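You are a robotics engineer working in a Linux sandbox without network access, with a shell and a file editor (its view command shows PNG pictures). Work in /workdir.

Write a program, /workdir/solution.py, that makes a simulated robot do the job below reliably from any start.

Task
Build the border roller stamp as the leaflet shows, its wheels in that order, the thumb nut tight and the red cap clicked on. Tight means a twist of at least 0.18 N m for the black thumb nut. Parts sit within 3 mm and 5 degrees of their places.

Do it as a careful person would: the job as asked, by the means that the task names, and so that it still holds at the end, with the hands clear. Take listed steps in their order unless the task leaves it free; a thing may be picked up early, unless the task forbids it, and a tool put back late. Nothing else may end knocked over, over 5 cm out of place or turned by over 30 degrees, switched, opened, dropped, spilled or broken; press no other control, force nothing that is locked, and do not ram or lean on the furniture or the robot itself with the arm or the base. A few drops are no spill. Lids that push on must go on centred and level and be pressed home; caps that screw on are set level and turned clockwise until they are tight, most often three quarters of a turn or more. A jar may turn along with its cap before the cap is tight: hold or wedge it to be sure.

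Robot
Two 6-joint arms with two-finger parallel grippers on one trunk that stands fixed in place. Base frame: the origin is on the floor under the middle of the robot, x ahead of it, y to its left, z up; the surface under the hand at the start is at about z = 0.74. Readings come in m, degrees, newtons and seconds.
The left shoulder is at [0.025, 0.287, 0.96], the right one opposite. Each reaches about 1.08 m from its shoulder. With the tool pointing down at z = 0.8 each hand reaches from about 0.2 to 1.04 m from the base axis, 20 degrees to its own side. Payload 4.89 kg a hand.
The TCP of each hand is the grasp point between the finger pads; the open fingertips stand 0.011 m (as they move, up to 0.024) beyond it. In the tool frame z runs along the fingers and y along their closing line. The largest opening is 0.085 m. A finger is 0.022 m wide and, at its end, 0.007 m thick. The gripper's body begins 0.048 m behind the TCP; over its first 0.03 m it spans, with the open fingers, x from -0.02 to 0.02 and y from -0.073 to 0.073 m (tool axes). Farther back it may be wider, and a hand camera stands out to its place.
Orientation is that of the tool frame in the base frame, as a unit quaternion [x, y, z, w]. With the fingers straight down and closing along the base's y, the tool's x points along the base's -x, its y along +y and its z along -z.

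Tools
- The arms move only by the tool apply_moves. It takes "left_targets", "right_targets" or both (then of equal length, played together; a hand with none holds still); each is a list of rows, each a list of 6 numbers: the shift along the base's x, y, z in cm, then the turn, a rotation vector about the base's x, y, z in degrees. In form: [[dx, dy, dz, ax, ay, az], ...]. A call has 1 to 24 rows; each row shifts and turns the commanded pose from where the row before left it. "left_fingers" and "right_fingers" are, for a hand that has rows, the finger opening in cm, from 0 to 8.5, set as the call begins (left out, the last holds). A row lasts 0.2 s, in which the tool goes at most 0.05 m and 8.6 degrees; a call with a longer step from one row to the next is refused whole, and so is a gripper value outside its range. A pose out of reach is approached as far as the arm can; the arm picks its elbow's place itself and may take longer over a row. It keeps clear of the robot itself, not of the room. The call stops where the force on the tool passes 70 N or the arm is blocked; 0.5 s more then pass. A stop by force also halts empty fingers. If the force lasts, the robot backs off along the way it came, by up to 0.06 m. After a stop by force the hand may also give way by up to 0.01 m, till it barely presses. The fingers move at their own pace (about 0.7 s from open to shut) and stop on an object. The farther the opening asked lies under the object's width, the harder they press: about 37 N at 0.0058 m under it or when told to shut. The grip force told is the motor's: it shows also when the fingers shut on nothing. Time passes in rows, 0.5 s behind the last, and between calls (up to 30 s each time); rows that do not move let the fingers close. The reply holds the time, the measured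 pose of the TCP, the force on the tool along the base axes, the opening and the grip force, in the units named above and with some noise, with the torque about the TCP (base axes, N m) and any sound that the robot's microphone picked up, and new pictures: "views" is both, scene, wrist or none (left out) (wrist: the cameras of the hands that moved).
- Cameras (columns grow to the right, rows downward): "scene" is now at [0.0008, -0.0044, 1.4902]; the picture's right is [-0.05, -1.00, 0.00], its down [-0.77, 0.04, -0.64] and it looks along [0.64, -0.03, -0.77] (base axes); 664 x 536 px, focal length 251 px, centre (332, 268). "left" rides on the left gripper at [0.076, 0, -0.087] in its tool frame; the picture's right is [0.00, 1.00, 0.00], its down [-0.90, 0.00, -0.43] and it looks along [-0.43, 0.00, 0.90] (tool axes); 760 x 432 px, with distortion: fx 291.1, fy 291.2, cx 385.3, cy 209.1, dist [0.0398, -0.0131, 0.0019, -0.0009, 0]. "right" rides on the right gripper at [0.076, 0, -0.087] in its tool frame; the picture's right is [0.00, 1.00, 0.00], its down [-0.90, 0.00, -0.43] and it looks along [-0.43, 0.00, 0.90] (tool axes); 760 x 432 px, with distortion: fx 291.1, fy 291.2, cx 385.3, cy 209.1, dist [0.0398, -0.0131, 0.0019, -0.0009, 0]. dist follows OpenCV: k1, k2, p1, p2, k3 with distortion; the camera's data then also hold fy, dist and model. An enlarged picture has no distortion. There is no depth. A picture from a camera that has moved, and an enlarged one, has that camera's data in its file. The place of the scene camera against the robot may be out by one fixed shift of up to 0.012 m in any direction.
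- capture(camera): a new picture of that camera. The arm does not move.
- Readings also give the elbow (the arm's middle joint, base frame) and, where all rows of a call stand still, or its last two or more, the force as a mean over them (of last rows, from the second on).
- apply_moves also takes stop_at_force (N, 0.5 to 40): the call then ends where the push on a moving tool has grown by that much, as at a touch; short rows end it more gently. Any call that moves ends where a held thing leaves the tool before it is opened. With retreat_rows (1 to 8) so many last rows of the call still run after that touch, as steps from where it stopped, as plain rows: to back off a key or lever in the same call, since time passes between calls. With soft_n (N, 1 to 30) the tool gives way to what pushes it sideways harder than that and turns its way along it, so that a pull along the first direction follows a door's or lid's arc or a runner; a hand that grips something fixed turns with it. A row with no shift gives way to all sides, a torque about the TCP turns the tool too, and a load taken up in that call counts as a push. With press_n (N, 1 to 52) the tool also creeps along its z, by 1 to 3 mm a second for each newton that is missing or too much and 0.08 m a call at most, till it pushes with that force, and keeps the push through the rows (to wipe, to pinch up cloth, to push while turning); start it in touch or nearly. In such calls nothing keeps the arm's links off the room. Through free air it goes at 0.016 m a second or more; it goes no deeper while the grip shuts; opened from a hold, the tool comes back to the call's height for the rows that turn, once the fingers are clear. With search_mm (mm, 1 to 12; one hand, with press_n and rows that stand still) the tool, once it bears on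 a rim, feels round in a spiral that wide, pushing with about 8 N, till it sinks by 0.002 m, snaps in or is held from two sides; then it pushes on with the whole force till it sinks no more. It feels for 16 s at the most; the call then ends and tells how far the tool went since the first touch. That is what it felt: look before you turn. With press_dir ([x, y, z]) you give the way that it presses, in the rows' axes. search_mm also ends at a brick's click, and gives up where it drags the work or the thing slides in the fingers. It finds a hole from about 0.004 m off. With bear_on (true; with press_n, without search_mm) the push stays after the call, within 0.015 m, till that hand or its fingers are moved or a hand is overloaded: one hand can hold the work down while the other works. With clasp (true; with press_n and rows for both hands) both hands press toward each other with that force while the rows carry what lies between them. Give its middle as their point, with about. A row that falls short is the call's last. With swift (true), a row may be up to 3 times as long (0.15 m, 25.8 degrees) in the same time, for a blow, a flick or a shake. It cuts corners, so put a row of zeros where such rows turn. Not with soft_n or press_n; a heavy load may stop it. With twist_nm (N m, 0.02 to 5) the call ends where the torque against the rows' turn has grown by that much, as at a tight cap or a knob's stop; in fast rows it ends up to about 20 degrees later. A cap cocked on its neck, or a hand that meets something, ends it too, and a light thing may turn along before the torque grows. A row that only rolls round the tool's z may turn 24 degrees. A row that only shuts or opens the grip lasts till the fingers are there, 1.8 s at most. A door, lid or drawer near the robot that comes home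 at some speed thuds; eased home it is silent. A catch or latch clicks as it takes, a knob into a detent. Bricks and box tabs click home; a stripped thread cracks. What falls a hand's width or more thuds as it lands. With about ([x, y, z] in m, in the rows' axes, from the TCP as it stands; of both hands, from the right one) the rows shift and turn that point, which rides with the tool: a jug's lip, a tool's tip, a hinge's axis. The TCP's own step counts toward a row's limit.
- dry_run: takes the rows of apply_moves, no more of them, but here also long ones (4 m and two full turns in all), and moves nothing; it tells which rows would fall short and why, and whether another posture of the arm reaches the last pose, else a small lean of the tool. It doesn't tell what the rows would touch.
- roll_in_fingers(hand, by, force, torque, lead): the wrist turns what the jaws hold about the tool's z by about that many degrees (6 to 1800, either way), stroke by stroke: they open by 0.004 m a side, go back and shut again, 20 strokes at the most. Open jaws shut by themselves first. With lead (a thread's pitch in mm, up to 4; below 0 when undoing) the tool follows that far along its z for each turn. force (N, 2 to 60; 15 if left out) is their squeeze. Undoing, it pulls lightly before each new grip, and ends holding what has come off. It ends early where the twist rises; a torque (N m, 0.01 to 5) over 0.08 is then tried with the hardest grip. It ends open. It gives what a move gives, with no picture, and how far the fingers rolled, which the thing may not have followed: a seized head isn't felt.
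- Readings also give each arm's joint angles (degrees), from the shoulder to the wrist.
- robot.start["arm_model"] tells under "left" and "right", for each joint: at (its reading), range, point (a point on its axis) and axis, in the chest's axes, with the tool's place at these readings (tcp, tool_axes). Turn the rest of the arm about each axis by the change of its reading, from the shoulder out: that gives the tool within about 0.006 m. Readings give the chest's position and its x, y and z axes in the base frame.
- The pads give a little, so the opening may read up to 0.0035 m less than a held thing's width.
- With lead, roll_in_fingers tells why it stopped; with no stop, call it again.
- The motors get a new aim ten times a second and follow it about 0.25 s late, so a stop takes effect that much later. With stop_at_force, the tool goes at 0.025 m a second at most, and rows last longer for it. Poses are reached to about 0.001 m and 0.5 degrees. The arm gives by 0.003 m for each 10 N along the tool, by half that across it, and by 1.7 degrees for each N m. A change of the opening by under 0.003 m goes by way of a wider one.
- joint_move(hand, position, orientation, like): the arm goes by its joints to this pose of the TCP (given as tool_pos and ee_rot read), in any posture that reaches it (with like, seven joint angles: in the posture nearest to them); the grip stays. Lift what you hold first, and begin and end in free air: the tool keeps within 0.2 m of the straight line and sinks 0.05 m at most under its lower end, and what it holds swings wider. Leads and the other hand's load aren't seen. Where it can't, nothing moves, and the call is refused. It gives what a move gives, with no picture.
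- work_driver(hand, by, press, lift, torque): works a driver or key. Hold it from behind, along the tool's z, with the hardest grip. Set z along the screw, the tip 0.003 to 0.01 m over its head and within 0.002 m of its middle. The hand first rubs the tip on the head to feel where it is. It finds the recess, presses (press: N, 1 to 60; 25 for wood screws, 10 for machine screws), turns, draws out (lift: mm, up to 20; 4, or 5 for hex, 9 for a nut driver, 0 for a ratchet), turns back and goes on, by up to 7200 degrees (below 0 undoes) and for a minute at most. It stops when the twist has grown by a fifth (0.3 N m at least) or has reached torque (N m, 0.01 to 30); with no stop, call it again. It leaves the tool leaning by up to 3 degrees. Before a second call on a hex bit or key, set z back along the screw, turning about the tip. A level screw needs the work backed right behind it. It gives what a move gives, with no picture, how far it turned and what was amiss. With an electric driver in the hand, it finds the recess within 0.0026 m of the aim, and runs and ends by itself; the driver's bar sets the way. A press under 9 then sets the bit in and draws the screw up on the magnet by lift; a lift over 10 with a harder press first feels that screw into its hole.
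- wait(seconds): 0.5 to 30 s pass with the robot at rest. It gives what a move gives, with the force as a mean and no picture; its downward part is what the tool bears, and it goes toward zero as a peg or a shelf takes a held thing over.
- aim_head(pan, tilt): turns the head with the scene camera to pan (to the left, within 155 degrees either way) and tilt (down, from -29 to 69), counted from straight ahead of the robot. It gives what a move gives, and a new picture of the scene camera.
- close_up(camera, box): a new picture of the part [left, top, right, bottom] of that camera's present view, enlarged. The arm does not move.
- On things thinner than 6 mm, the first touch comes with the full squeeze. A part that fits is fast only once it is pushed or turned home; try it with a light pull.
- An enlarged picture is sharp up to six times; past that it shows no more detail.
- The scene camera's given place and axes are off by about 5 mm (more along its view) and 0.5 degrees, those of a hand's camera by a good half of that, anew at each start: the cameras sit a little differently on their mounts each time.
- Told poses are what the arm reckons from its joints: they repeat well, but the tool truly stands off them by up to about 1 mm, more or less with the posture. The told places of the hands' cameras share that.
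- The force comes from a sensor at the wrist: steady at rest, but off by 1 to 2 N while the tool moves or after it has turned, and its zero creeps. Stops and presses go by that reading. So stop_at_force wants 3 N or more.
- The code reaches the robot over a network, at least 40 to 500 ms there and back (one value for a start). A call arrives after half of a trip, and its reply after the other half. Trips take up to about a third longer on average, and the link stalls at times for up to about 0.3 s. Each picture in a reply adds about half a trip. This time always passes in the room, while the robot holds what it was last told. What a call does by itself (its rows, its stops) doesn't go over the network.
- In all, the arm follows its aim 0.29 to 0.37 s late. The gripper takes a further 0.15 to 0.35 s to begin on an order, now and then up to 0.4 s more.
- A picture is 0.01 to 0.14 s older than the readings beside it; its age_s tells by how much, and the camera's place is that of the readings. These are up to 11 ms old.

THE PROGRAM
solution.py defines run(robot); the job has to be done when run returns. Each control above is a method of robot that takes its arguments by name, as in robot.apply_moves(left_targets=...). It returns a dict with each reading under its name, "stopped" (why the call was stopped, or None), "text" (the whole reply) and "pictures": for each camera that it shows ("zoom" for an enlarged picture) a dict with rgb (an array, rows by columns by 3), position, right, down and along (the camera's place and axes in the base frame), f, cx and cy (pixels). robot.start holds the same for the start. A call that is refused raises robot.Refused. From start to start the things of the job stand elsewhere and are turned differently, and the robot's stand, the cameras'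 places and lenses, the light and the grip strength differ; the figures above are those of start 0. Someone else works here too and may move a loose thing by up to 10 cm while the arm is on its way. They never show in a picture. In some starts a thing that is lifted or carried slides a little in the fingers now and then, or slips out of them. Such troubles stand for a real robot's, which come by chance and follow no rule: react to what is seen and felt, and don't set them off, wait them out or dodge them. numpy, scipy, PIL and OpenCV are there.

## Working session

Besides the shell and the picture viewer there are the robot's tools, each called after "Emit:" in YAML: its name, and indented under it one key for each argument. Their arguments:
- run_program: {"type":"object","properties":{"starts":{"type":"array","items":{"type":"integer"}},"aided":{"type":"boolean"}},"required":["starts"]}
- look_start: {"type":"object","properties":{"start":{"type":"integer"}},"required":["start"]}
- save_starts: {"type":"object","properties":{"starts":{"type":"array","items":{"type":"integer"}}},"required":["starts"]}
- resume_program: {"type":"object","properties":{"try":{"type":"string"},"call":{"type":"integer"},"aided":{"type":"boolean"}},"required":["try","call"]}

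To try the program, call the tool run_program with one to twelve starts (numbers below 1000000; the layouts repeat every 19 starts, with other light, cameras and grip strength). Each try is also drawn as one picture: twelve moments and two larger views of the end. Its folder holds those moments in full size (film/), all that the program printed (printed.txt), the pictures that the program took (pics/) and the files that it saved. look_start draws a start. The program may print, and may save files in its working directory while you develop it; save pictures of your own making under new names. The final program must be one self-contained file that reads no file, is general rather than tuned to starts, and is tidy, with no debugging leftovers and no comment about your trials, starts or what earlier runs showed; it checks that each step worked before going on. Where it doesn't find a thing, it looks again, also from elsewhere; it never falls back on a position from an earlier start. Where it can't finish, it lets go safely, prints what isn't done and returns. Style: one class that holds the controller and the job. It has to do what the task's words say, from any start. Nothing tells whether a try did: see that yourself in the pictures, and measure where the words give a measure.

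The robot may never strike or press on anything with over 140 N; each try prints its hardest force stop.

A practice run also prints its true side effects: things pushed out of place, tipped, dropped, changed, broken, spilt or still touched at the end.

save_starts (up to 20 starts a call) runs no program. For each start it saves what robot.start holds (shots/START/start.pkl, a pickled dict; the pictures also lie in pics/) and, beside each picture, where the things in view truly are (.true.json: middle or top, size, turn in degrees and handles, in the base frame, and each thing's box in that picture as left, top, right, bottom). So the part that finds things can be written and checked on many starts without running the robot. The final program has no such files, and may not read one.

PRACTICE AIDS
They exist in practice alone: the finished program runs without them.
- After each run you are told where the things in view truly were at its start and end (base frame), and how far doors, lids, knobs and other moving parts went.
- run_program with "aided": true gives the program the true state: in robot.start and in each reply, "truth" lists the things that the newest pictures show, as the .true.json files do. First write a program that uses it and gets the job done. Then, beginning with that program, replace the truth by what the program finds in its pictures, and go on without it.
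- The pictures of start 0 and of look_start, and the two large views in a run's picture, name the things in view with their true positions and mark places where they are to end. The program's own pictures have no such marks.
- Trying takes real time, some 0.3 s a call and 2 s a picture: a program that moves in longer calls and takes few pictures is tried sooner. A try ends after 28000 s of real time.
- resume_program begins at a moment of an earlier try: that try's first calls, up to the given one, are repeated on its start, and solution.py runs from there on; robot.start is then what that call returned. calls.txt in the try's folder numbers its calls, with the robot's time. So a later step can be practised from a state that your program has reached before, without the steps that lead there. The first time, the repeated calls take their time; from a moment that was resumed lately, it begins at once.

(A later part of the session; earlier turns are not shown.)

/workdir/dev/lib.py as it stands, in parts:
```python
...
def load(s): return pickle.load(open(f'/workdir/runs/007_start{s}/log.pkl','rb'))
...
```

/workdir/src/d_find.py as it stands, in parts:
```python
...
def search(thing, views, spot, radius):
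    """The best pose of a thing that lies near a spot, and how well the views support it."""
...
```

```bash
cd /workdir; grep -n "" runs/009_start4/dev.txt | cut -d: -f2- | cut -c1-190 | awk 'NR<=50 || NR>=125' | head -150
```

```text
   5.0 #2    read_leaflet
   5.0 #4    survey
   5.0 #10    scan scene
   5.0 #10      frame at [627. -91. 793.] tilt 0.0 yaw -90.5 ERR [-12.5  -4.5  -8.9] tt 0
   5.0 #10      green wheel at [685. -52. 762.] tilt 0.0 ERR [-24.2  -3.3   8. ] tt 0
   5.0 #10      spacer at [ 726. -116.  753.] tilt 0.0 ERR [-17.8  -3.6   0. ] tt 0
   5.0 #10      pink wheel at [516. 134. 754.] tilt 0.0 ERR [-14.8  -4.7   0. ] tt 0
   5.0 #10      spacer at [ 752. -210.  753.] tilt 0.0 ERR [-18.8  -2.7   0. ] tt 0
   5.0 #10      yellow wheel at [657. 114. 762.] tilt 0.0 ERR [-22.4  -6.2   8. ] tt 0
   5.0 #10      spacer at [ 514. -109.  753.] tilt 0.0 ERR [-15.2  -2.7   0. ] tt 0
   5.0 #10      purple wheel at [522. -17. 754.] tilt 0.0 ERR [-14.4  -3.6   0. ] tt 0
   5.0 #10      spacer at [620.  43. 753.] tilt 0.0 ERR [-15.7  -4.4   0. ] tt 0
   5.0 #10      orange wheel at [594. 328. 745.] tilt 0.0 ERR [-13.7  -6.9   0. ] tt 0
   5.0 #10      roller at [799. 309. 781.] tilt 0.0 ERR [-16.4  -7.6   0. ] tt 0
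   5.0 #10      bridge at [ 718. -285.  752.] tilt 0.0 ERR [-11.5  -4.7  -7.5] tt 0
   5.0 #10      nut at [ 766. -327.  756.] tilt 0.0 ERR [-19.3  -1.8   0. ] tt 0
   5.0 #10      red cap at [ 351. -263.  745.] tilt 0.0 ERR [-14.3  -1.6   0.5] tt 0
   5.0 #10   calibrate left
  58.0 #24    cal 7 [ 0.28 -2.9   0.74] [-0.12 -0.01  0.03] miss 0.26
  58.0 #24   calibrate right
  84.6 #39    cal 7 [-4.19 -4.79  2.55] [-0.18  0.19 -0.08] miss 0.12
  84.6 #39   align_head
  89.2 #41    board [658.52 -64.82 740.  ] sup 0.76 [[0.66, -0.065, 0.748]]
  89.2 #41   prepare_frame
  89.2 #41     plan right None
  89.2 #41     plan left None
  95.3 #44     refresh green wheel True 7 sup 0.91 at [709. -49. 754.] tilt 0.0 ERR [0.  0.4 0. ] tt 0
  95.3 #44     = at [640. -86. 802.] tilt 0.0 yaw -89.8 ERR [ 0.1 -0.3  0.1] tt 0 sup 0.00
  95.3 #44   install green wheel
  95.3 #44    pick green wheel
 100.2 #47      = at [709. -49. 754.] tilt 0.0 ERR [-0.1  0.2  0. ] tt 0 sup 0.00
 106.6 #49      refresh green wheel True 1 sup 0.78 at [709. -49. 754.] tilt 0.0 ERR [-0.4  0.   0. ] tt 0
 111.9 #51     held right 0.0496 41.4 [-0.31  0.   18.  ]
 111.9 #51    slide_on green wheel
 111.9 #51      fit lift 36 yaw 180
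 116.0 #53      grip [ 0.24  0.24 18.49] axis [-0.07  0.  ] sup 0.83/0.85 at [639.  27. 877.] tilt 0.3 ERR [-0.2 -1.  -1. ] tt 1
 116.0 #54      frame sup 0.80 1 rawtilt 0.02 at [640. -86. 801.] tilt 0.0 yaw -90.0 ERR [-0.3 -0.4 -1.4] tt 0
 119.5 #57        >  stopped in row 19 (right hand): the force on the tool changed by as much as was asked; the commanded pose now  
 123.8 #57      lower short 4.6 [-0.1, -0.2, -0.5]
 123.8 #58        > SEARCH  
 151.0 #62     frame sup 0.79 1 rawtilt 0.12 at [640. -89. 800.] tilt 0.0 yaw -90.3 ERR [-1.2 -0.5 -1.6] tt 0
 151.0 #62     height 1.4 [0.83 0.82 0.81 0.81] TRUE 1.7 tilt 0
 151.0 #62   install spacer
 151.0 #62    pick spacer
 154.8 #65      = at [ 743. -112.  753.] tilt 0.0 ERR [-0.5 -0.2  0. ] tt 0 sup 0.89
 158.1 #67      refresh spacer True 1 sup 0.86 at [ 743. -111.  753.] tilt 0.0 ERR [-0.6  0.5  0. ] tt 0
 162.6 #69     held right 0.0219 37.6 [-0.19  0.   21.6 ]
 162.6 #69    slide_on spacer
 162.6 #69      fit lift 24 yaw 180
 166.2 #71      grip [ 0.58  0.13 21.89] axis [-0.33 -0.  ] sup 0.84/0.86 at [640.  24. 875.] tilt 0.3 ERR [ 0.1 -0.8 -0.6] tt 0
 386.3 #192     refresh orange wheel True 1 sup 0.78 at [609. 335. 745.] tilt 0.0 ERR [ 0.6 -0.2  0. ] tt 0
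 391.6 #194    held left 0.05 42.6 [-0.06  0.   17.6 ]
 391.6 #194   slide_on orange wheel
 391.6 #194     fit lift 0 yaw 0
 395.8 #196     grip [-0.41  0.4  17.75] axis [-0.36 -0.  ] sup 0.86/0.88 at [641. -38. 877.] tilt 0.2 ERR [ 0.2 -1.7 -0.3] tt 0
 395.8 #197     frame sup 0.76 1 rawtilt 0.13 at [641. -87. 801.] tilt 0.0 yaw -90.5 ERR [-0.4  0.1 -0.7] tt 0
 400.7 #201       >  stopped in row 18 (left hand): the force on the tool changed by as much as was asked; the commanded pose now l 
 404.9 #201     lower short 5.8 [-0.2, 0.3, -0.2]
 404.9 #202       > SEARCH  
 428.5 #206    frame sup 0.77 1 rawtilt 0.04 at [642. -89. 802.] tilt 0.0 yaw -89.4 ERR [ 0.1 -0.   0.2] tt 0
 428.5 #206    height -0.7 [0.82 0.81 0.37 0.33] TRUE -1.1 tilt 0
 428.5 #206  install roller
 428.5 #206   pick roller
 433.0 #209     = at [815. 317. 781.] tilt 0.0 ERR [-0.2  0.4 -0. ] tt 0 sup 0.92
 435.8 #211     refresh roller True 1 sup 0.90 at [815. 317. 781.] tilt 0.0 ERR [-0.2  0.4 -0. ] tt 0
 440.7 #213    held left 0.0281 41.8 [ 0.12  0.   39.3 ]
 440.7 #213   slide_on roller
 440.7 #213     fit lift 0 yaw 0
 444.5 #215     grip [-1.1   0.52 39.08] axis [-0.17 -0.09] sup 0.86/0.89 at [642. -81. 915.] tilt 0.1 ERR [ 0.4 -0.9  0.6] tt 0
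 444.5 #216     frame sup 0.86 1 rawtilt 0.15 at [642. -89. 801.] tilt 0.0 yaw -89.3 ERR [ 0.1 -0.4 -1.1] tt 0
 451.6 #219       >  stopped in row 15 (left hand): the force on the tool changed by as much as was asked; the commanded pose now l 
 455.6 #219     lower short 1.6 [0.7, 0.4, 0.6]
 460.0 #223    frame sup 0.84 1 rawtilt 0.03 at [642. -89. 801.] tilt 0.0 yaw -89.2 ERR [ 0.2 -0.1 -0.6] tt 0
 460.0 #223    height 1.0 [0.9  0.9  0.64 0.6 ] TRUE 0.7 tilt 0
 460.0 #223  install bridge
 460.0 #223   pick bridge
 460.0 #223     plan right lean,pitch,aside,shy,narrow [ 3.  0.  4.  1. -0.]
 469.8 #227     = at [ 730. -280.  760.] tilt 0.0 ERR [-0.   0.3  0.5] tt 0 sup 0.00
 469.8 #227     plan right lean,pitch,aside,shy,narrow [ 0.  0.  0.  1. -0.]
 474.7 #229     refresh bridge True 1 sup 0.87 at [ 730. -280.  760.] tilt 0.0 ERR [-0.3  0.2  0.5] tt 0
 480.0 #231    held right 0.0281 42.0 [ 0.02  0.   21.  ]
 480.0 #231   slide_on bridge
 480.0 #231     fit lift 0 yaw 180
 482.9 #233     grip [ 0.61  0.17 21.14] axis [-0.23  0.  ] sup 0.88/0.89 at [642. -59. 875.] tilt 0.3 ERR [-0.1 -0.1  0.1] tt 0
 482.9 #234     frame sup 0.75 1 rawtilt 0.38 at [643. -89. 800.] tilt 0.0 yaw -88.6 ERR [ 0.9 -0.5 -1.6] tt 0
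 485.3 #236       >  stopped in row 15 (right hand): the force on the tool changed by as much as was asked; the commanded pose now  
 489.0 #236     lower short 1.8 [0.4, 0.1, 0.3]
 493.2 #240    frame sup 0.71 1 rawtilt 0.19 at [642. -90. 800.] tilt 0.0 yaw -89.1 ERR [-0.1 -0.7 -1.8] tt 0
 493.2 #240    height 1.4 [0.88 0.88 0.83 0.72] TRUE 2.0 tilt 0
 493.2 #240  install nut
 493.2 #240   pick nut
 496.9 #243     = at [ 785. -325.  756.] tilt 0.0 ERR [-0.5 -0.   0. ] tt 0 sup 0.87
 500.1 #245     refresh nut True 1 sup 0.87 at [ 785. -325.  756.] tilt 0.0 ERR [-0.4  0.2  0. ] tt 0
 505.2 #247    held right 0.026 41.7 [ 0.13  0.   20.1 ]
 505.2 #247   slide_on nut
 505.2 #247     fit lift 0 yaw 0
 508.4 #249     grip [ 0.43  0.23 20.43] axis [-0.01  0.  ] sup 0.88/0.92 at [641. -39. 878.] tilt 0.5 ERR [ 0.3  0.7 -0.7] tt 1
 508.4 #250     frame sup 0.68 1 rawtilt 0.24 at [643. -89. 801.] tilt 0.0 yaw -88.4 ERR [ 0.8 -0.2 -0.7] tt 0
 510.9 #252       >  stopped in row 10 (right hand): the force on the tool changed by as much as was asked; the commanded pose now  
 513.5 #252     lower short 3.6 [-0.2, 0.3, 0.8]
 515.1 #253   tighten nut
 522.8 #256     frame sup 0.63 1 rawtilt 0.29 at [642. -90. 801.] tilt 0.0 yaw -89.1 ERR [ 0.6 -1.  -0.5] tt 0
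 526.7 #258     frame sup 0.71 1 rawtilt 0.17 at [641. -90. 802.] tilt 0.0 yaw -89.3 ERR [ 0.  -0.6  0.3] tt 0
 533.7 #261     frame sup 0.72 1 rawtilt 0.16 at [641. -90. 802.] tilt 0.0 yaw -89.2 ERR [ 0.  -0.7 -0.4] tt 0
 533.7 #261     height 7.1 [0.37 0.9  0.91 0.9 ] TRUE 6.1 tilt 0
 557.0 #272     stroke (320, 20, 0.126) z [0.6404, -0.0082, 0.8704] F [-6.1, 7.8, 2.1] T [-0.8, -0.73, -0.23] j6 -162.7 42.9
 569.3 #277     stroke (320, 20, 0.126) z [0.6392, -0.0078, 0.8699] F [-8.7, 6.8, 2.6] T [-0.73, -0.72, -0.24] j6 -162.9 43.3
 581.4 #282     stroke (320, 20, 0.126) z [0.6403, -0.0079, 0.8704] F [-7.4, 6.6, 1.6] T [-0.79, -0.74, -0.24] j6 -162.6 43.0
 594.0 #287     stroke (320, 20, 0.126) z [0.6394, -0.0079, 0.8704] F [-6.4, 7.4, 2.1] T [-0.84, -0.79, -0.26] j6 -162.7 42.6
 606.3 #292     stroke (320, 20, 0.126) z [0.6404, -0.0079, 0.8708] F [-8.0, 6.6, 2.1] T [-0.98, -0.9, -0.22] j6 -162.7 42.7
 619.9 #298     stroke (320, 20, 0.126) z [0.64, -0.0083, 0.8701] F [-5.8, 8.0, 3.7] T [-0.82, -0.65, -0.26] j6 -162.6 42.9
 628.2 #303       >  stopped in row 17 (left hand): the torque grew by the amount asked; the commanded pose is now the measured one 
 632.1 #303     stroke (320, 20, 0.126) z [0.6393, -0.0089, 0.8702] F [-6.1, 8.1, -2.3] T [-0.73, -0.68, -0.56] j6 -124.3 42.6
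 637.5 #308       >  stopped in row 5 (left hand): the torque grew by the amount asked; the commanded pose is now the measured one 
 639.4 #308     stroke (66, 3, 0.306) z [0.6403, -0.008, 0.8713] F [1.0, 0.1, -0.2] T [0.02, 0.05, -0.34] j6 -102.7 42.8
 639.4 #312     twist -0.072 [('frame', -89.0, 0.802), ('b nut', -116.0, 0.849)]
 645.1 #317     twist -0.007 [('frame', -89.0, 0.802), ('b nut', -116.0, 0.849)]
 655.1 #321       >  stopped in row 3 (left hand): the torque grew by the amount asked; the commanded pose is now the measured one 
 656.2 #321     stroke (320, 20, 0.126) z [0.6399, -0.0077, 0.8712] F [-0.7, 0.7, 0.7] T [-0.14, 0.13, -0.29] j6 157.0 42.6
 661.5 #326       >  stopped in row 10 (left hand): the torque grew by the amount asked; the commanded pose is now the measured one 
 665.8 #326     stroke (66, 3, 0.306) z [0.6402, -0.0079, 0.8712] F [0.6, 1.4, 0.1] T [-0.21, 0.13, -0.21] j6 134.0 43.5
 665.8 #330     twist -0.075 [('frame', -89.0, 0.802), ('b nut', -127.0, 0.849)]
 671.6 #335     twist -0.013 [('frame', -89.0, 0.802), ('b nut', -127.0, 0.849)]
 679.6 #339       >  stopped in row 3 (left hand): the torque grew by the amount asked; the commanded pose is now the measured one 
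 680.6 #339     stroke (320, 20, 0.126) z [0.6396, -0.0085, 0.8714] F [0.0, -0.5, 0.7] T [0.03, 0.08, -0.48] j6 153.3 43.1
 685.9 #344       >  stopped in row 4 (left hand): the torque grew by the amount asked; the commanded pose is now the measured one 
 687.1 #344     stroke (66, 3, 0.306) z [0.6396, -0.0073, 0.8712] F [-1.4, 0.6, -0.2] T [-0.05, -0.12, -0.42] j6 152.3 42.6
 687.1 #348     twist -0.130 [('frame', -89.0, 0.802), ('b nut', -129.0, 0.849)]
 692.7 #353     twist 0.000 [('frame', -90.0, 0.802), ('b nut', -129.0, 0.849)]
 700.8 #357       >  stopped in row 3 (left hand): the torque grew by the amount asked; the commanded pose is now the measured one 
 701.9 #357     stroke (320, 20, 0.126) z [0.6397, -0.0082, 0.8712] F [-0.6, -0.7, 0.2] T [0.02, 0.08, -0.39] j6 158.3 42.9
 707.1 #362       >  stopped in row 4 (left hand): the torque grew by the amount asked; the commanded pose is now the measured one 
 708.4 #362     stroke (66, 3, 0.306) z [0.64, -0.0079, 0.8713] F [-0.6, 0.9, 0.7] T [-0.01, 0.04, -0.37] j6 158.8 43.0
 708.4 #366     twist -0.095 [('frame', -90.0, 0.802), ('b nut', -123.0, 0.849)]
 714.1 #371     twist 0.003 [('frame', -90.0, 0.802), ('b nut', -123.0, 0.849)]
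 722.1 #375       >  stopped in row 3 (left hand): the torque grew by the amount asked; the commanded pose is now the measured one 
 723.2 #375     stroke (320, 20, 0.126) z [0.6395, -0.0077, 0.8713] F [-1.3, -0.4, 0.8] T [0.2, 0.01, -0.39] j6 158.2 42.9
 728.3 #380       >  stopped in row 4 (left hand): the torque grew by the amount asked; the commanded pose is now the measured one 
 729.5 #380     stroke (66, 3, 0.306) z [0.6403, -0.0077, 0.8714] F [-0.5, -0.1, 0.3] T [0.08, 0.01, -0.38] j6 157.3 42.7
 729.5 #384     twist -0.060 [('frame', -90.0, 0.802), ('b nut', -124.0, 0.849)]
 735.3 #389     twist 0.000 [('frame', -90.0, 0.802), ('b nut', -124.0, 0.849)]
 743.3 #393       >  stopped in row 3 (left hand): the torque grew by the amount asked; the commanded pose is now the measured one 
 744.3 #393     stroke (320, 20, 0.126) z [0.6399, -0.008, 0.8715] F [-1.1, -0.3, -0.2] T [-0.01, 0.06, -0.44] j6 155.2 43.1
 749.5 #398       >  stopped in row 4 (left hand): the torque grew by the amount asked; the commanded pose is now the measured one 
 750.8 #398     stroke (66, 3, 0.306) z [0.6403, -0.0078, 0.8715] F [0.2, 1.2, 0.1] T [-0.13, 0.06, -0.41] j6 154.0 43.2
 750.8 #402     twist -0.070 [('frame', -90.0, 0.802), ('b nut', -127.0, 0.849)]
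 756.6 #407     twist -0.005 [('frame', -91.0, 0.802), ('b nut', -127.0, 0.849)]
 768.7 #410    !! tighten RuntimeError('the nut does not get tight') fits []
 768.7 #410  recover nut
 770.0 #411  install nut
```

```bash
cd /workdir; ls -l --time-style=+%H:%M:%S runs/009_start4/ | awk '{print $6,$7}' | head -100 | awk 'NR%8==0'; ls runs/009_start4/pics | head -3;  ls -l --time-style=+%H:%M:%S runs/009_start4/pics/*.png | awk '{print $6,$7}' | awk 'NR%10==0' | head -20; for s in 0 1 2 3 4 5 6 7; do ls -l --time-style=+%H:%M:%S runs/009_start$s/film.png | awk '{print $6,$7}'; done; sed -n 262,330p runs/009_start4/calls.txt | cut -c1-220 | head -30
```

```text
22:52:32 solution.py
23:10:16 state240.pkl
22:58:16 v053_grip_green_wheel.jpg
23:00:07 v079_seat_spacer.jpg
23:01:31 v108_frame.jpg
23:02:32 v132_frame.jpg
23:03:25 v151_seat_spacer.jpg
23:04:18 v171_loc_spacer.jpg
23:05:21 v196_grip_orange_wheel.jpg
23:09:27 v223_seat_roller.jpg
23:10:35 v250_frame.jpg
23:56:23 v643_seat_nut.jpg
000_left.json
000_left.png
000_right.json
00:00:00 runs/009_start4/pics/009_zoom.png
00:00:00 runs/009_start4/pics/034_zoom.png
00:00:00 runs/009_start4/pics/056_right.png
00:00:00 runs/009_start4/pics/096_zoom.png
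00:00:00 runs/009_start4/pics/124_zoom.png
00:00:00 runs/009_start4/pics/157_zoom.png
00:00:00 runs/009_start4/pics/183_zoom.png
00:00:00 runs/009_start4/pics/216_zoom.png
00:00:00 runs/009_start4/pics/247_zoom.png
00:00:00 runs/009_start4/pics/277_right.png
00:00:00 runs/009_start0/film.png
00:00:00 runs/009_start1/film.png
00:00:00 runs/009_start2/film.png
00:00:00 runs/009_start3/film.png
00:00:00 runs/009_start4/film.png
00:00:00 runs/009_start5/film.png
00:00:00 runs/009_start6/film.png
00:00:00 runs/009_start7/film.png
262 535.2 s apply_moves
263 537.1 s apply_moves
264 541.8 s apply_moves
265 543.9 s apply_moves
266 545.6 s apply_moves
267 547.4 s apply_moves
268 549.1 s apply_moves
269 550.2 s apply_moves
270 551.4 s apply_moves
271 552.9 s apply_moves
272 557.0 s apply_moves
273 559.0 s apply_moves
274 562.5 s apply_moves
275 563.6 s apply_moves
276 565.2 s apply_moves
277 569.3 s apply_moves
278 571.1 s apply_moves
279 574.6 s apply_moves
280 575.7 s apply_moves
281 577.3 s apply_moves
282 581.4 s apply_moves
283 583.3 s apply_moves
284 587.0 s apply_moves
285 588.1 s apply_moves
286 589.8 s apply_moves
287 594.0 s apply_moves
288 595.9 s apply_moves
289 599.5 s apply_moves
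290 600.6 s apply_moves
291 602.1 s apply_moves
```

```bash
cd /workdir; for s in 3 5 6; do echo == $s; grep -n "tighten nut" runs/009_start$s/dev.txt | head -1; awk '/tighten nut/{c++} c==1' runs/009_start$s/dev.txt | grep -v "frame sup" | sed 's/the torque grew by the amount asked; the commanded pose is now the measured one//' | cut -c1-150 | head -34 | tail -28; done
```

```text
== 3
305: 742.9 #311   tighten nut
 835.4 #350     stroke (320, 20, 0.126) z [0.6096, 0.1445, 0.868] F [-13.1, -11.7, 9.9] T [1.84, -1.84, -0.01] j6 -156.8 43.9
 847.6 #355     stroke (320, 20, 0.126) z [0.611, 0.1446, 0.8688] F [-12.5, -11.8, 7.5] T [1.89, -1.86, 0.04] j6 -156.4 43.9
 855.2 #360       >  stopped in row 16 (left hand):  
 858.9 #360     stroke (320, 20, 0.126) z [0.6098, 0.1447, 0.8684] F [-11.1, -10.4, 4.8] T [1.65, -1.64, -0.28] j6 -94.9 43.6
 864.5 #365       >  stopped in row 5 (left hand):  
 866.8 #365     stroke (66, 3, 0.306) z [0.6103, 0.1449, 0.8698] F [0.0, 0.4, -0.4] T [-0.19, -0.28, -0.1] j6 -103.4 43.5
 866.8 #369     twist -0.025 [('frame', -81.0, 0.802), ('b nut', 51.0, 0.849)]
 872.7 #374     twist 0.000 [('frame', -81.0, 0.802), ('b nut', 51.0, 0.849)]
 883.1 #378       >  stopped in row 3 (left hand):  
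 884.2 #378     stroke (320, 20, 0.126) z [0.6097, 0.1443, 0.8699] F [-1.4, -0.2, 0.7] T [0.1, -0.04, -0.21] j6 154.7 43.6
 889.4 #383       >  stopped in row 4 (left hand):  
 891.0 #383     stroke (66, 3, 0.306) z [0.6099, 0.1445, 0.87] F [-2.0, 1.1, 1.5] T [-0.28, -0.03, -0.24] j6 149.7 43.7
 891.0 #387     twist -0.092 [('frame', -81.0, 0.802), ('b nut', 60.0, 0.849)]
 897.0 #392     twist -0.007 [('frame', -81.0, 0.802), ('b nut', 60.0, 0.849)]
 904.9 #396       >  stopped in row 3 (left hand):  
 906.0 #396     stroke (320, 20, 0.126) z [0.6099, 0.1446, 0.8699] F [-1.6, -0.2, 0.9] T [0.07, 0.0, -0.21] j6 159.2 43.5
 911.2 #401       >  stopped in row 8 (left hand):  
 914.8 #401     stroke (66, 3, 0.306) z [0.6106, 0.1451, 0.8697] F [-0.3, -1.0, -0.3] T [0.17, -0.21, -0.13] j6 141.4 43.8
 914.8 #405     twist 0.008 [('frame', -82.0, 0.802), ('b nut', 52.0, 0.849)]
 921.0 #410     twist -0.005 [('frame', -82.0, 0.802), ('b nut', 52.0, 0.849)]
 929.0 #414       >  stopped in row 3 (left hand):  
 930.1 #414     stroke (320, 20, 0.126) z [0.6098, 0.1446, 0.8697] F [-0.7, -1.0, 1.8] T [0.12, -0.07, -0.21] j6 160.2 43.7
 935.5 #419       >  stopped in row 4 (left hand):  
 936.8 #419     stroke (66, 3, 0.306) z [0.6101, 0.1449, 0.8697] F [-1.6, -0.5, 0.5] T [0.08, -0.24, -0.24] j6 158.3 43.6
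 936.8 #423     twist 0.013 [('frame', -82.0, 0.802), ('b nut', 44.0, 0.849)]
 943.0 #428     twist -0.003 [('frame', -82.0, 0.802), ('b nut', 44.0, 0.849)]
 951.0 #432       >  stopped in row 3 (left hand):  
 952.1 #432     stroke (320, 20, 0.126) z [0.61, 0.1449, 0.8697] F [0.0, 0.4, 0.5] T [-0.13, 0.08, -0.32] j6 157.9 43.9
== 5
183: 597.2 #270   tighten nut
 649.4 #300     twist 0.077 [('frame', 105.0, 0.802), ('b nut', 96.0, 0.855)]
 660.2 #304       >  stopped in row 11 (right hand): the torque grew by the amount asked; the commanded pose is now the measured on 
 663.8 #304     stroke (320, 20, 0.126) z [0.702, -0.1175, 0.8704] F [3.3, 3.3, 6.3] T [-0.3, 0.37, 0.09] j6 19.4 34.4
 675.1 #309     stroke (66, 3, 0.306) z [0.7012, -0.1174, 0.8702] F [0.8, 4.9, 5.8] T [-0.19, 0.1, 0.1] j6 84.4 33.8
 675.1 #313     twist 0.107 [('frame', 105.0, 0.802), ('b nut', -143.0, 0.854)]
 681.5 #318     twist 0.075 [('frame', 105.0, 0.802), ('b nut', -143.0, 0.854)]
 692.2 #322       >  stopped in row 10 (right hand): the torque grew by the amount asked; the commanded pose is now the measured on 
 696.0 #322     stroke (320, 20, 0.126) z [0.7019, -0.1179, 0.8707] F [2.1, 2.3, 6.0] T [-0.19, 0.25, 0.09] j6 -3.1 33.8
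 707.0 #327     stroke (66, 3, 0.306) z [0.7011, -0.1172, 0.8706] F [1.4, 0.7, 6.6] T [-0.14, 0.21, 0.08] j6 63.1 33.1
 707.0 #331     twist 0.048 [('frame', 105.0, 0.802), ('b nut', -1.0, 0.853)]
 713.2 #336     twist 0.070 [('frame', 105.0, 0.802), ('b nut', 0.0, 0.853)]
 723.7 #340       >  stopped in row 10 (right hand): the torque grew by the amount asked; the commanded pose is now the measured on 
 727.5 #340     stroke (320, 20, 0.126) z [0.7018, -0.118, 0.8704] F [1.7, 2.2, 5.7] T [-0.18, 0.24, 0.08] j6 -5.8 33.4
 738.4 #345     stroke (66, 3, 0.306) z [0.7012, -0.1177, 0.8703] F [2.0, 0.6, 6.2] T [-0.12, 0.24, 0.08] j6 60.3 34.0
 738.4 #349     twist 0.062 [('frame', 105.0, 0.802), ('b nut', 143.0, 0.853)]
 745.0 #354     twist 0.065 [('frame', 105.0, 0.802), ('b nut', 143.0, 0.853)]
 755.5 #358       >  stopped in row 10 (right hand): the torque grew by the amount asked; the commanded pose is now the measured on 
 759.0 #358     stroke (320, 20, 0.126) z [0.7012, -0.118, 0.8706] F [1.5, 2.4, 5.4] T [-0.21, 0.23, 0.08] j6 -4.7 33.9
 770.3 #363     stroke (66, 3, 0.306) z [0.7012, -0.1175, 0.8704] F [1.3, 1.2, 6.9] T [-0.13, 0.21, 0.11] j6 61.1 34.1
 770.3 #367     twist 0.103 [('frame', 105.0, 0.802), ('b nut', -78.0, 0.852)]
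 776.8 #372     twist 0.068 [('frame', 105.0, 0.802), ('b nut', -78.0, 0.852)]
 787.4 #376       >  stopped in row 12 (right hand): the torque grew by the amount asked; the commanded pose is now the measured on 
 791.4 #376     stroke (320, 20, 0.126) z [0.7018, -0.1181, 0.8706] F [2.7, 2.8, 7.7] T [-0.31, 0.4, 0.1] j6 37.3 33.7
 802.4 #381     stroke (66, 3, 0.306) z [0.7014, -0.1174, 0.8704] F [1.5, 0.7, 4.9] T [-0.08, 0.23, 0.07] j6 103.3 33.7
 802.4 #385     twist 0.065 [('frame', 105.0, 0.802), ('b nut', 19.0, 0.852)]
 809.0 #390     twist 0.057 [('frame', 105.0, 0.802), ('b nut', 19.0, 0.852)]
 820.0 #394       >  stopped in row 10 (right hand): the torque grew by the amount asked; the commanded pose is now the measured on 
 823.9 #394     stroke (320, 20, 0.126) z [0.7015, -0.118, 0.8704] F [1.5, 2.1, 5.2] T [-0.24, 0.15, 0.08] j6 -1.4 33.7
== 6
210: 741.9 #303   tighten nut
 839.4 #343     stroke (320, 20, 0.126) z [0.6444, -0.1, 0.8719] F [-3.5, -2.5, 3.4] T [0.36, -0.28, -0.19] j6 163.0 22.7
 853.1 #348     stroke (320, 20, 0.126) z [0.6452, -0.0995, 0.8712] F [-2.1, -0.9, 4.5] T [0.44, -0.23, -0.18] j6 163.1 22.5
 866.4 #353     stroke (320, 20, 0.126) z [0.6443, -0.0999, 0.8701] F [-5.2, -2.8, 0.2] T [0.53, -0.28, -0.06] j6 162.9 22.7
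 875.3 #358       >  stopped in row 4 (right hand):  
 876.7 #358     stroke (320, 20, 0.126) z [0.6447, -0.0996, 0.8723] F [0.2, 0.6, 0.3] T [0.03, -0.06, -0.11] j6 -143.7 22.8
 891.9 #363     stroke (66, 3, 0.306) z [0.6443, -0.1002, 0.8721] F [-0.8, -0.6, 0.0] T [0.02, -0.04, 0.17] j6 -80.2 23.0
 891.9 #367     twist 0.075 [('frame', 64.0, 0.802), ('b nut', 89.0, 0.849)]
 899.0 #372     twist -0.018 [('frame', 64.0, 0.802), ('b nut', 89.0, 0.849)]
 909.2 #376       >  stopped in row 3 (right hand):  
 910.5 #376     stroke (320, 20, 0.126) z [0.6453, -0.0997, 0.872] F [0.6, 0.4, 0.3] T [-0.03, 0.0, -0.21] j6 -156.8 22.8
 924.8 #381     stroke (66, 3, 0.306) z [0.6447, -0.1005, 0.8719] F [-2.8, -1.7, -0.3] T [0.0, 0.07, 0.13] j6 -91.6 23.0
 924.8 #385     twist 0.010 [('frame', 64.0, 0.802), ('b nut', 89.0, 0.849)]
 931.8 #390     twist -0.035 [('frame', 64.0, 0.802), ('b nut', 89.0, 0.849)]
 941.8 #394       >  stopped in row 3 (right hand):  
 943.0 #394     stroke (320, 20, 0.126) z [0.6443, -0.0998, 0.8717] F [-0.3, -0.3, -0.2] T [0.1, 0.01, -0.18] j6 -160.0 22.6
 957.3 #399     stroke (66, 3, 0.306) z [0.6444, -0.1006, 0.872] F [-3.2, -1.7, 0.4] T [0.03, -0.01, 0.13] j6 -94.9 22.9
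 957.3 #403     twist -0.007 [('frame', 64.0, 0.802), ('b nut', 90.0, 0.849)]
 964.1 #408     twist -0.043 [('frame', 64.0, 0.802), ('b nut', 89.0, 0.849)]
 974.2 #412       >  stopped in row 3 (right hand):  
 975.5 #412     stroke (320, 20, 0.126) z [0.6443, -0.1001, 0.8719] F [0.9, 0.5, 0.1] T [0.02, 0.02, -0.23] j6 -150.4 22.2
 989.5 #417     stroke (66, 3, 0.306) z [0.6444, -0.1002, 0.8718] F [-3.1, -2.1, 0.5] T [0.09, -0.02, 0.12] j6 -85.1 22.7
 989.5 #421     twist 0.003 [('frame', 64.0, 0.802), ('b nut', 87.0, 0.849)]
 996.5 #426     twist -0.020 [('frame', 64.0, 0.802), ('b nut', 87.0, 0.849)]
1006.5 #430       >  stopped in row 3 (right hand):  
1007.9 #430     stroke (320, 20, 0.126) z [0.645, -0.1005, 0.8722] F [0.3, 0.0, 0.1] T [0.09, -0.14, -0.12] j6 -146.8 23.0
1021.5 #435     stroke (66, 3, 0.306) z [0.6442, -0.1, 0.872] F [-3.5, -1.7, 0.3] T [-0.01, -0.02, 0.21] j6 -82.0 22.2
1021.5 #439     twist 0.022 [('frame', 64.0, 0.802), ('b nut', 89.0, 0.849)]
1028.8 #444     twist -0.025 [('frame', 64.0, 0.802), ('b nut', 89.0, 0.849)]
```

```bash
cd /workdir; grep -l roll_in dev/*.py; grep -h -i "roll" runs/00[1-8]*/printed.txt | grep -v -i "roller" | cut -c1-500 | head -12; grep -ih "crack" runs/009*/dev.txt | head; ls runs; cat dev/e6.py; grep -v "^$" runs/008_start4/printed.txt | tail -40 | cut -c1-170
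```

```text
dev/e4.py
fingers rolled: 720.0
fingers rolled: 940.0
fingers rolled: 303.0
fingers rolled: 0.0
002_start0
003_start3
004_start4
005_start4
006_start4
007_start0
007_start1
007_start2
007_start3
007_start4
007_start5
007_start6
007_start7
008_start4
009_start0
009_start1
009_start2
009_start3
009_start4
009_start5
009_start6
009_start7
def run(robot):
    b=B(robot); h='right'
    import builtins,functools
    out=open('dev.txt','w')
    def P(*a): builtins.print(*a,file=out); out.flush()
    globals()['print']=P
    A=np.array([0.641,-0.003])
    def tr(at=None):
        b.zoom(h,at if at is not None else [A[0],A[1],0.85],0.09)
        P('   TRUTH',[(x['name'][-5:],x['centre'],x['yaw'],x['tilt']) for x in b.truth if any(k in x['name'] for k in('frame','nut','cap'))])
    def show(r): P('  z',r['right_tool_pos'],'j6',r['right_joint angles'][6],'F',r.get('right_mean force'),'T',r['right_ft_torque'],'gap',r['right_finger_gap'],r['right_grip_force'],[e for e in extra(r) if 'torque:' not in e and 'mean' not in e],r['time_s'])
    Z=[[0]*6]
    show(b.upd(robot.apply_moves(right_targets=[[0,0,0,0,0,20]]*5+Z*3)))
    show(b.upd(robot.apply_moves(right_targets=Z*4,right_fingers=0)))
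    show(b.upd(robot.apply_moves(right_targets=Z*8,press_n=25))); tr()
    t0=b.st['right_ft_torque'][2]
    for k in range(12):
        r=b.upd(robot.apply_moves(right_targets=Z*4+[[0,0,0,0,0,-2]]*5+Z*3,press_n=25)); show(r); tr()
        if abs(r['right_ft_torque'][2]-t0)>0.45: break
    show(b.upd(robot.wait(seconds=1)))
    show(b.upd(robot.apply_moves(right_targets=Z*4,right_fingers=4))); tr()
    b.cmd[h]=b.pose(h); p,R=b.pose(h)
    b.go(h,p+[0,0,0.05]); tr()
    fr=b.thing('frame')[0]; X=Rz(fr['yaw'])[:2,0]; nut=b.thing('nut')[0]; S=np.array(nut['centre'][:2])+0.04*X
    R=Rz(fr['yaw']+180)@DOWN
    c=[0.365,-0.261]; w=0.014; foot=0.74; z=foot+0.003+tip(w); drop=z-foot; top=0.849
    b.go(h,[c[0],c[1],0.93],R,f=2.8); b.go(h,[c[0],c[1],z+0.012],R); b.go(h,[c[0],c[1],z],R,stop_at_force=5); b.go(h,b.cmd[h][0],R,f=0)
    b.go(h,[c[0],c[1],top+drop+0.03],R); b.go(h,[S[0],S[1],top+drop+0.03],R); b.go(h,[S[0],S[1],top+drop+0.004],R,hold=2); at=np.r_[S,0.85]; tr(at)
    r=b.go(h,[S[0],S[1],top+drop-0.012],R,step=0.001,stop_at_force=3); P('depth',top+drop-b.pose(h)[0][2]); tr(at)
    for n in (4,8,12,16,20,25,30):
        r=b.upd(robot.apply_moves(right_targets=Z*8,press_n=n)); P(n,'depth',top+drop-b.pose(h)[0][2]); show(r); tr(at)
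    P(sorted(r.keys()))
    b.cmd[h]=b.pose(h); b.go(h,b.cmd[h][0],R,f=3); b.go(h,b.cmd[h][0]+[0,0,0.05],R); tr(at)
    H=S+0.05*X; R=Rz(fr['yaw']+180)@DOWN; z=0.749+0.002+tip(0.025)
    b.go(h,[H[0],H[1],0.93],R,f=4); b.go(h,[H[0],H[1],z],R,stop_at_force=6); b.go(h,b.cmd[h][0],R,f=0,hold=2); tr()
    r=b.go(h,b.cmd[h][0]+[0,0,0.04],R,step=0.01,hold=3); show(r); tr()
    R2=Rz(-45)@R
    b.go(h,b.cmd[h][0]+[0.0,-0.10,0],R2,step=0.02); b.go(h,b.cmd[h][0]+[0,0,-0.045],R2,stop_at_force=5); b.go(h,b.cmd[h][0],R2,f=4); b.go(h,b.cmd[h][0]+[0,0,0.16],R2); tr()
    b.save()
```

```bash
cd /workdir; python3 - <<'E'
import re
for s in (3,4,5,6):
    o=[]
    for l in open(f'runs/009_start{s}/dev.txt'):
        m=re.search(r"twist (\S+) .*'frame', (\S+),.*nut', (\S+), (\S+)\)",l)
        if m: o.append((int(round((float(m[3])-float(m[2])+180)%360-180))))
    print(s,o[::2][:70])
E
grep -h "held" runs/009*/dev.txt | awk '{print $4,$6}' | awk '{printf "%s:%d ",substr($1,1,1),$2}'; echo; python3 -c "
import json;d=json.load(open('shots/0/pics/000_scene.true.json'));print([t for t in d['things'] if 'nut' in t['name'] or 'frame' in t['name']])"
```

```text
3 [132, 141, 134, 126, 122, 121, 123, 121, 121, 121, 121, 122, 122, 124, 124, 123, 124, 122, 122, 122, 121, 120, 120, 127, 123, 122, 127, 122, 126, 124, 124, 122, 123, 124, 124, 122, 140, 140, 132, 129, 127, 127, 125, 129, 125, 121, 123, 128, 124, 124, 130, 129, 126, 123, 122, 129, 126, 123, 130, 127, 129, 124, 131, 126, 129, 125, 124, 132, 130, 126]
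4 [-27, -38, -40, -33, -34, -37, -37, -39, -30, -30, -33, -34, -35, -36, -38, -30, -34, -37, -36, -37, -31, -32, -34, -34, -35, -36, -28, -32, -33, -33, -26, -29, -30, -31, -32, -34, -26, -26, -28, -28, -29, -30, -26, -28, -29, -31, -32, -32, -24, -32, -24, -26, -27, -32, -27, -29, -32, -25, -24, -26, -27, -32, -24, -28, -33, -30, -31, -25, -35, -30]
5 [-9, 112, -106, 38, 177, -86, 53, -175, -53, -146, -150, -147, -148, -150, -146, -149, -146, -150, -148, -151, -148, -151, -148, -149, -147, -150, -147, -150, -148, -149, -147, -151, -148, -150, -149, -148, -148, -151, -150, -148, -150, -147, -150, -147, -150, -147, -151, -147, -148, -150, -147, -150, -148, -147, -150, -146, -150, -146, -149, -147, -148, -146, -149, -147, -150, -147, -150, -146, -150, -147]
6 [25, 25, 26, 23, 25, 23, 21, 25, 23, 26, 25, 26, 26, 26, 26, 23, 26, 22, 24, 26, 26, 26, 23, 21, 26, 26, 23, 25, 25, 23, 21, 25, 28, 25, 25, 26, 27, 23, 27, 25, 26, 23, 21, 26, 26, 26, 25, 25, 26, 26, 26, 24, 25, 23, 25, 26, 25, 26, 23, 26, 23, 25, 23, 25, 25, 26, 25, 25, 25, 25]
r:36 l:35 r:35 l:35 r:36 r:36 r:35 l:35 l:36 r:36 r:36 r:27 r:20 l:26 l:20 l:26 l:20 l:26 r:20 r:26 S:0 l:23 r:26 r:20 r:20 r:20 r:20 r:20 r:20 r:20 r:19 l:24 l:24 r:24 r:24 l:24 l:24 l:24 r:24 r:23 r:24 r:23 r:24 r:24 r:24 r:23 l:34 l:34 s:0 l:33 l:34 l:34 l:38 l:33 l:34 l:34 l:34 l:35 l:33 r:25 r:41 r:37 l:41 r:41 r:41 r:41 r:42 r:42 l:42 l:41 r:42 r:41 r:33 r:32 r:33 r:33 l:32 r:32 l:33 r:33 l:33 l:33 r:33 r:26 r:22 l:22 r:22 r:22 r:21 l:22 r:22 l:21 r:21 l:22 l:22 l:22 r:22 r:22 S:0 l:25 r:24 l:31 s:0 l:26 r:26 r:25 r:26 l:25 r:24 r:31 l:27 r:26 s:0 
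[{'name': 'roller stamp frame', 'centre': [0.505, -0.258, 0.8], 'size': [0.207, 0.04, 0.107], 'yaw': -38.0, 'tilt': 4, 'foot_top_z': [0.74, 0.859], 'box': [379, 268, 413, 314]}, {'name': 'black thumb nut', 'centre': [0.671, -0.014, 0.756], 'size': [0.026, 0.026, 0.014], 'yaw': 101.0, 'tilt': 0, 'foot_top_z': [0.749, 0.763], 'box': [325, 255, 331, 261]}]
```

```bash
cd /workdir; sed -i 's/: the force on the tool changed by as much as was asked; the commanded pose now.*//' runs/009*/dev.txt; for s in 0 4 6; do echo == $s; grep -E "slide_on|fit lift|stopped in row|lower short|SEARCH|height|!!" runs/009_start$s/dev.txt | awk '/slide_on nut/{exit} {print}' | sed -E 's/ +/ /g; s/stopped in row/STOP/; s/\(.* hand\)//; s/\[[0-9. ]*\] TRUE/TRUE/' | awk '/slide_on/{printf "\n%s %s",$1,$2} {$1="";$2="";printf "%s;",$0}'; echo; done | cut -c1-420
```

```text
== 0

159.7 #65  slide_on green wheel;  fit lift 36 yaw 180;  height -0.1 TRUE 0.8 tilt 0;
205.0 #83  slide_on spacer;  fit lift 24 yaw 0;  height 1.3 TRUE 0.9 tilt 0;
249.6 #101  slide_on pink wheel;  fit lift 20 yaw 0;  height -0.0 TRUE -0.1 tilt 0;
292.7 #119  slide_on spacer;  fit lift 4 yaw 180;  height 0.4 TRUE -0.2 tilt 0;
329.5 #136  slide_on yellow wheel;  fit lift 0 yaw 180;  height -0.8 TRUE -0.4 tilt 0;
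367.5 #155  slide_on spacer;  fit lift 0 yaw 180;  height 1.1 TRUE -0.1 tilt 0;
407.3 #173  slide_on purple wheel;  fit lift 0 yaw 180;  height -0.4 TRUE -0.4 tilt 0;
442.8 #190  slide_on spacer;  fit lift 0 yaw 180;  > STOP 18;  lower short 5.5 [-1.0, 0.6, -0.3];  > SEARCH;  height 0.8 TRUE -0.9 tilt 0;
501.1 #209  slide_on orange wheel;  fit lift 0 yaw 180;  lower short 1.1 [-0.6, 1.2, -0.1];  > SEARCH;  height -0.0 TRUE 1.1 tilt 0;
554.9 #228  slide_on roller;  fit lift 0 yaw 180;  > STOP 15;  lower short 3.1 [1.0, 0.2, 0.6];  > SEARCH;  > STOP 1;  lower short 3.0 [1.4, 0.4, -0.3];  > SEARCH;  > STOP 1;  lower short 3.0 [0.6, -0.7, 1.1];  > SEARCH;
629.0 #241  !! slide_on RuntimeError('the roller does not go on') fits [];  !! pick RuntimeError('the fingers do not get at the frame') fits [];  !! pick RuntimeError('the fingers do not get at the frame') fits [];  !! pick RuntimeError('the fingers do not get at the frame') fits [];  !! pick RuntimeError('the fingers do not get at the frame') fits [];  !! pick RuntimeError('the fingers do not get at the frame') fits
== 4

111.9 #51  slide_on green wheel;  fit lift 36 yaw 180;  > STOP 19;  lower short 4.6 [-0.1, -0.2, -0.5];  > SEARCH;  height 1.4 TRUE 1.7 tilt 0;
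162.6 #69  slide_on spacer;  fit lift 24 yaw 180;  height 0.7 TRUE 0.5 tilt 0;
198.6 #87  slide_on pink wheel;  fit lift 20 yaw 180;  height 0.8 TRUE 0.9 tilt 0;
235.9 #105  slide_on spacer;  fit lift 3 yaw 180;  height 1.8 TRUE 0.9 tilt 0;
266.9 #122  slide_on yellow wheel;  fit lift 0 yaw 180;  height 1.0 TRUE 1.2 tilt 0;
295.5 #139  slide_on spacer;  fit lift 0 yaw 180;  height 1.5 TRUE 0.4 tilt 0;
326.4 #158  slide_on purple wheel;  fit lift 0 yaw 180;  height 0.3 TRUE 0.7 tilt 0;
360.4 #176  slide_on spacer;  fit lift 0 yaw 0;  height 0.5 TRUE -0.3 tilt 0;
391.6 #194  slide_on orange wheel;  fit lift 0 yaw 0;  > STOP 18;  lower short 5.8 [-0.2, 0.3, -0.2];  > SEARCH;  height -0.7 TRUE -1.1 tilt 0;
440.7 #213  slide_on roller;  fit lift 0 yaw 0;  > STOP 15;  lower short 1.6 [0.7, 0.4, 0.6];  height 1.0 TRUE 0.7 tilt 0;
480.0 #231  slide_on bridge;  fit lift 0 yaw 180;  > STOP 15;  lower short 1.8 [0.4, 0.1, 0.3];  height 1.4 TRUE 2.0 tilt 0;
== 6

155.7 #65  slide_on green wheel;  fit lift 36 yaw 0;  height -0.3 TRUE 0.4 tilt 0;
199.9 #84  slide_on spacer;  fit lift 24 yaw 0;  height 1.7 TRUE -1.0 tilt 0;
236.7 #101  slide_on pink wheel;  fit lift 16 yaw 0;  height 0.2 TRUE -1.5 tilt 0;
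274.8 #120  slide_on spacer;  fit lift 8 yaw 0;  height 1.5 TRUE -1.5 tilt 0;
315.4 #138  slide_on yellow wheel;  fit lift 0 yaw 0;  height 0.5 TRUE -0.7 tilt 0;
358.3 #158  slide_on spacer;  fit lift 0 yaw 0;  height 1.1 TRUE -1.7 tilt 0;
398.3 #176  slide_on purple wheel;  fit lift 0 yaw 0;  lower short 1.1 [-0.1, -0.2, 0.2];  > SEARCH;  height -0.7 TRUE -0.6 tilt 0;
458.7 #196  slide_on spacer;  fit lift 0 yaw 0;  height 0.4 TRUE -2.8 tilt 0;
498.9 #215  slide_on orange wheel;  fit lift 0 yaw 0;  height -2.0 TRUE -1.4 tilt 0;
532.6 #233  slide_on roller;  fit lift 0 yaw 0;  > STOP 15;  lower short 2.5 [-0.2, 0.5, 0.1];  > SEARCH;  > STOP 1;  lower short 2.5 [-0.1, -2.2, 1.2];  > SEARCH;  > STOP 1;  lower short 2.4 [0.3, -0.5, 1.3];  > SEARCH;
603.6 #244  !! slide_on RuntimeError('the roller does not go on') fits [];  lower short 1.8 [-0.8, 1.0, 3.5];
630.3 #255  slide_on roller;  fit lift 0 yaw 0;  > STOP 15;  lower short 2.2 [0.1, 0.3, 0.0];  > SEARCH;  lower short 2.0 [0.8, 3.5, 9.7];  height 2.0 TRUE 0.9 tilt 0;
695.2 #277  slide_on bridge;  fit lift 0 yaw 0;  > STOP 15;  lower short 2.1 [0.2, -0.2, 1.0];  height 1.8 TRUE -0.6 tilt 0;
```

```bash
cd /workdir; awk '/install roller/{c++} c>=1' runs/009_start0/dev.txt | head -42 | cut -c1-170; echo; tail -42 runs/009_start2/dev.txt | head -22 | cut -c1-170
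```

```text
 540.9 #221  install roller
 540.9 #221   pick roller
 545.1 #224     = at [584. 105. 790.] tilt 0.0 ERR [-0.6 -0.7 -0. ] tt 0 sup 0.93
 549.0 #226     refresh roller True 1 sup 0.91 at [584. 105. 790.] tilt 0.0 ERR [-0.7 -0.6 -0. ] tt 0
 554.9 #228    held right 0.028 36.1 [-0.21  0.   39.3 ]
 554.9 #228   slide_on roller
 554.9 #228     fit lift 0 yaw 180
 558.7 #230     grip [-0.68 -0.01 39.54] axis [-0.17  0.46] sup 0.74/0.78 at [ 497. -184.  903.] tilt 0.5 ERR [ 0.   0.5 -1. ] tt 1
 558.7 #231     frame sup 0.67 1 rawtilt 0.15 at [ 496. -259.  790.] tilt 0.0 yaw -90.7 ERR [ 0.1 -0.3 -3.4] tt 0
 569.5 #236       >  stopped in row 15 (right hand)
 573.8 #236     lower short 3.1 [1.0, 0.2, 0.6]
 573.8 #237       > SEARCH  
 591.3 #238       >  stopped in row 1 (right hand)
 592.7 #238     lower short 3.0 [1.4, 0.4, -0.3]
 592.7 #239       > SEARCH  
 610.2 #240       >  stopped in row 1 (right hand)
 611.5 #240     lower short 3.0 [0.6, -0.7, 1.1]
 611.5 #241       > SEARCH  
 629.0 #241    !! slide_on RuntimeError('the roller does not go on') fits []
 629.0 #241  recover roller
 631.5 #242   set_down
 639.0 #245   prepare_frame
 639.0 #245     plan right lean,pitch,aside,shy,narrow [45. 45. -7.  3.  0.]
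 642.8 #248     = at [ 507. -267.  793.] tilt 0.0 yaw -75.2 ERR [-0.5  0.5  0.1] tt 0 sup 0.00
 642.8 #248    pick frame
 642.8 #248      plan right None
 642.8 #248      plan left None
 650.5 #251      = at [ 507. -266.  793.] tilt 0.0 yaw -75.3 ERR [-0.5  0.7  0.1] tt 0 sup 0.00
 650.5 #251      plan right None
 650.5 #251     !! pick RuntimeError('the fingers do not get at the frame') fits []
 650.5 #251  recover roller
 650.5 #251   prepare_frame
 650.5 #251     plan right None
 650.5 #251     plan left None
 659.4 #254     = at [ 506. -267.  793.] tilt 0.0 yaw -75.3 ERR [-0.6  0.5  0.1] tt 0 sup 0.00
 659.4 #254    pick frame
 659.4 #254      plan right None
 659.4 #254      plan left None
 666.9 #257      = at [ 506. -267.  793.] tilt 0.0 yaw -75.3 ERR [-0.7  0.5  0.1] tt 0 sup 0.00
 666.9 #257      plan right None
 666.9 #257     !! pick RuntimeError('the fingers do not get at the frame') fits []
 666.9 #257  recover roller

 499.0 #219   set_down
 506.0 #222  install spacer
 506.0 #222   pick spacer
 509.6 #225     = at [ 525. -126.  744.] tilt 0.0 ERR [-0.7  0.1  0. ] tt 0 sup 0.88
 513.4 #227     refresh spacer True 1 sup 0.84 at [ 525. -126.  744.] tilt 0.0 ERR [-0.6  0.2  0. ] tt 0
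 518.9 #229    held right 0.022 24.1 [ 0.24  0.   22.  ]
 518.9 #229   slide_on spacer
 518.9 #229     fit lift 0 yaw 180
 518.9 #229    !! slide_on RuntimeError('the right arm has no clear way') fits []
 518.9 #229  recover spacer
 521.4 #230   set_down
 528.5 #233  install spacer
 528.5 #233   pick spacer
 531.5 #236     = at [ 526. -126.  744.] tilt 0.0 ERR [-0.9  0.2  0. ] tt 0 sup 0.89
 535.2 #238     refresh spacer True 1 sup 0.87 at [ 526. -126.  744.] tilt 0.0 ERR [-0.9  0.2  0. ] tt 0
 540.7 #240    held right 0.022 24.4 [ 0.29  0.   21.8 ]
 540.7 #240   slide_on spacer
 540.7 #240     fit lift 0 yaw 180
 540.7 #240    !! slide_on RuntimeError('the right arm has no clear way') fits []
 540.7 #240  recover spacer
 543.2 #241   set_down
 550.1 #244  install spacer
```

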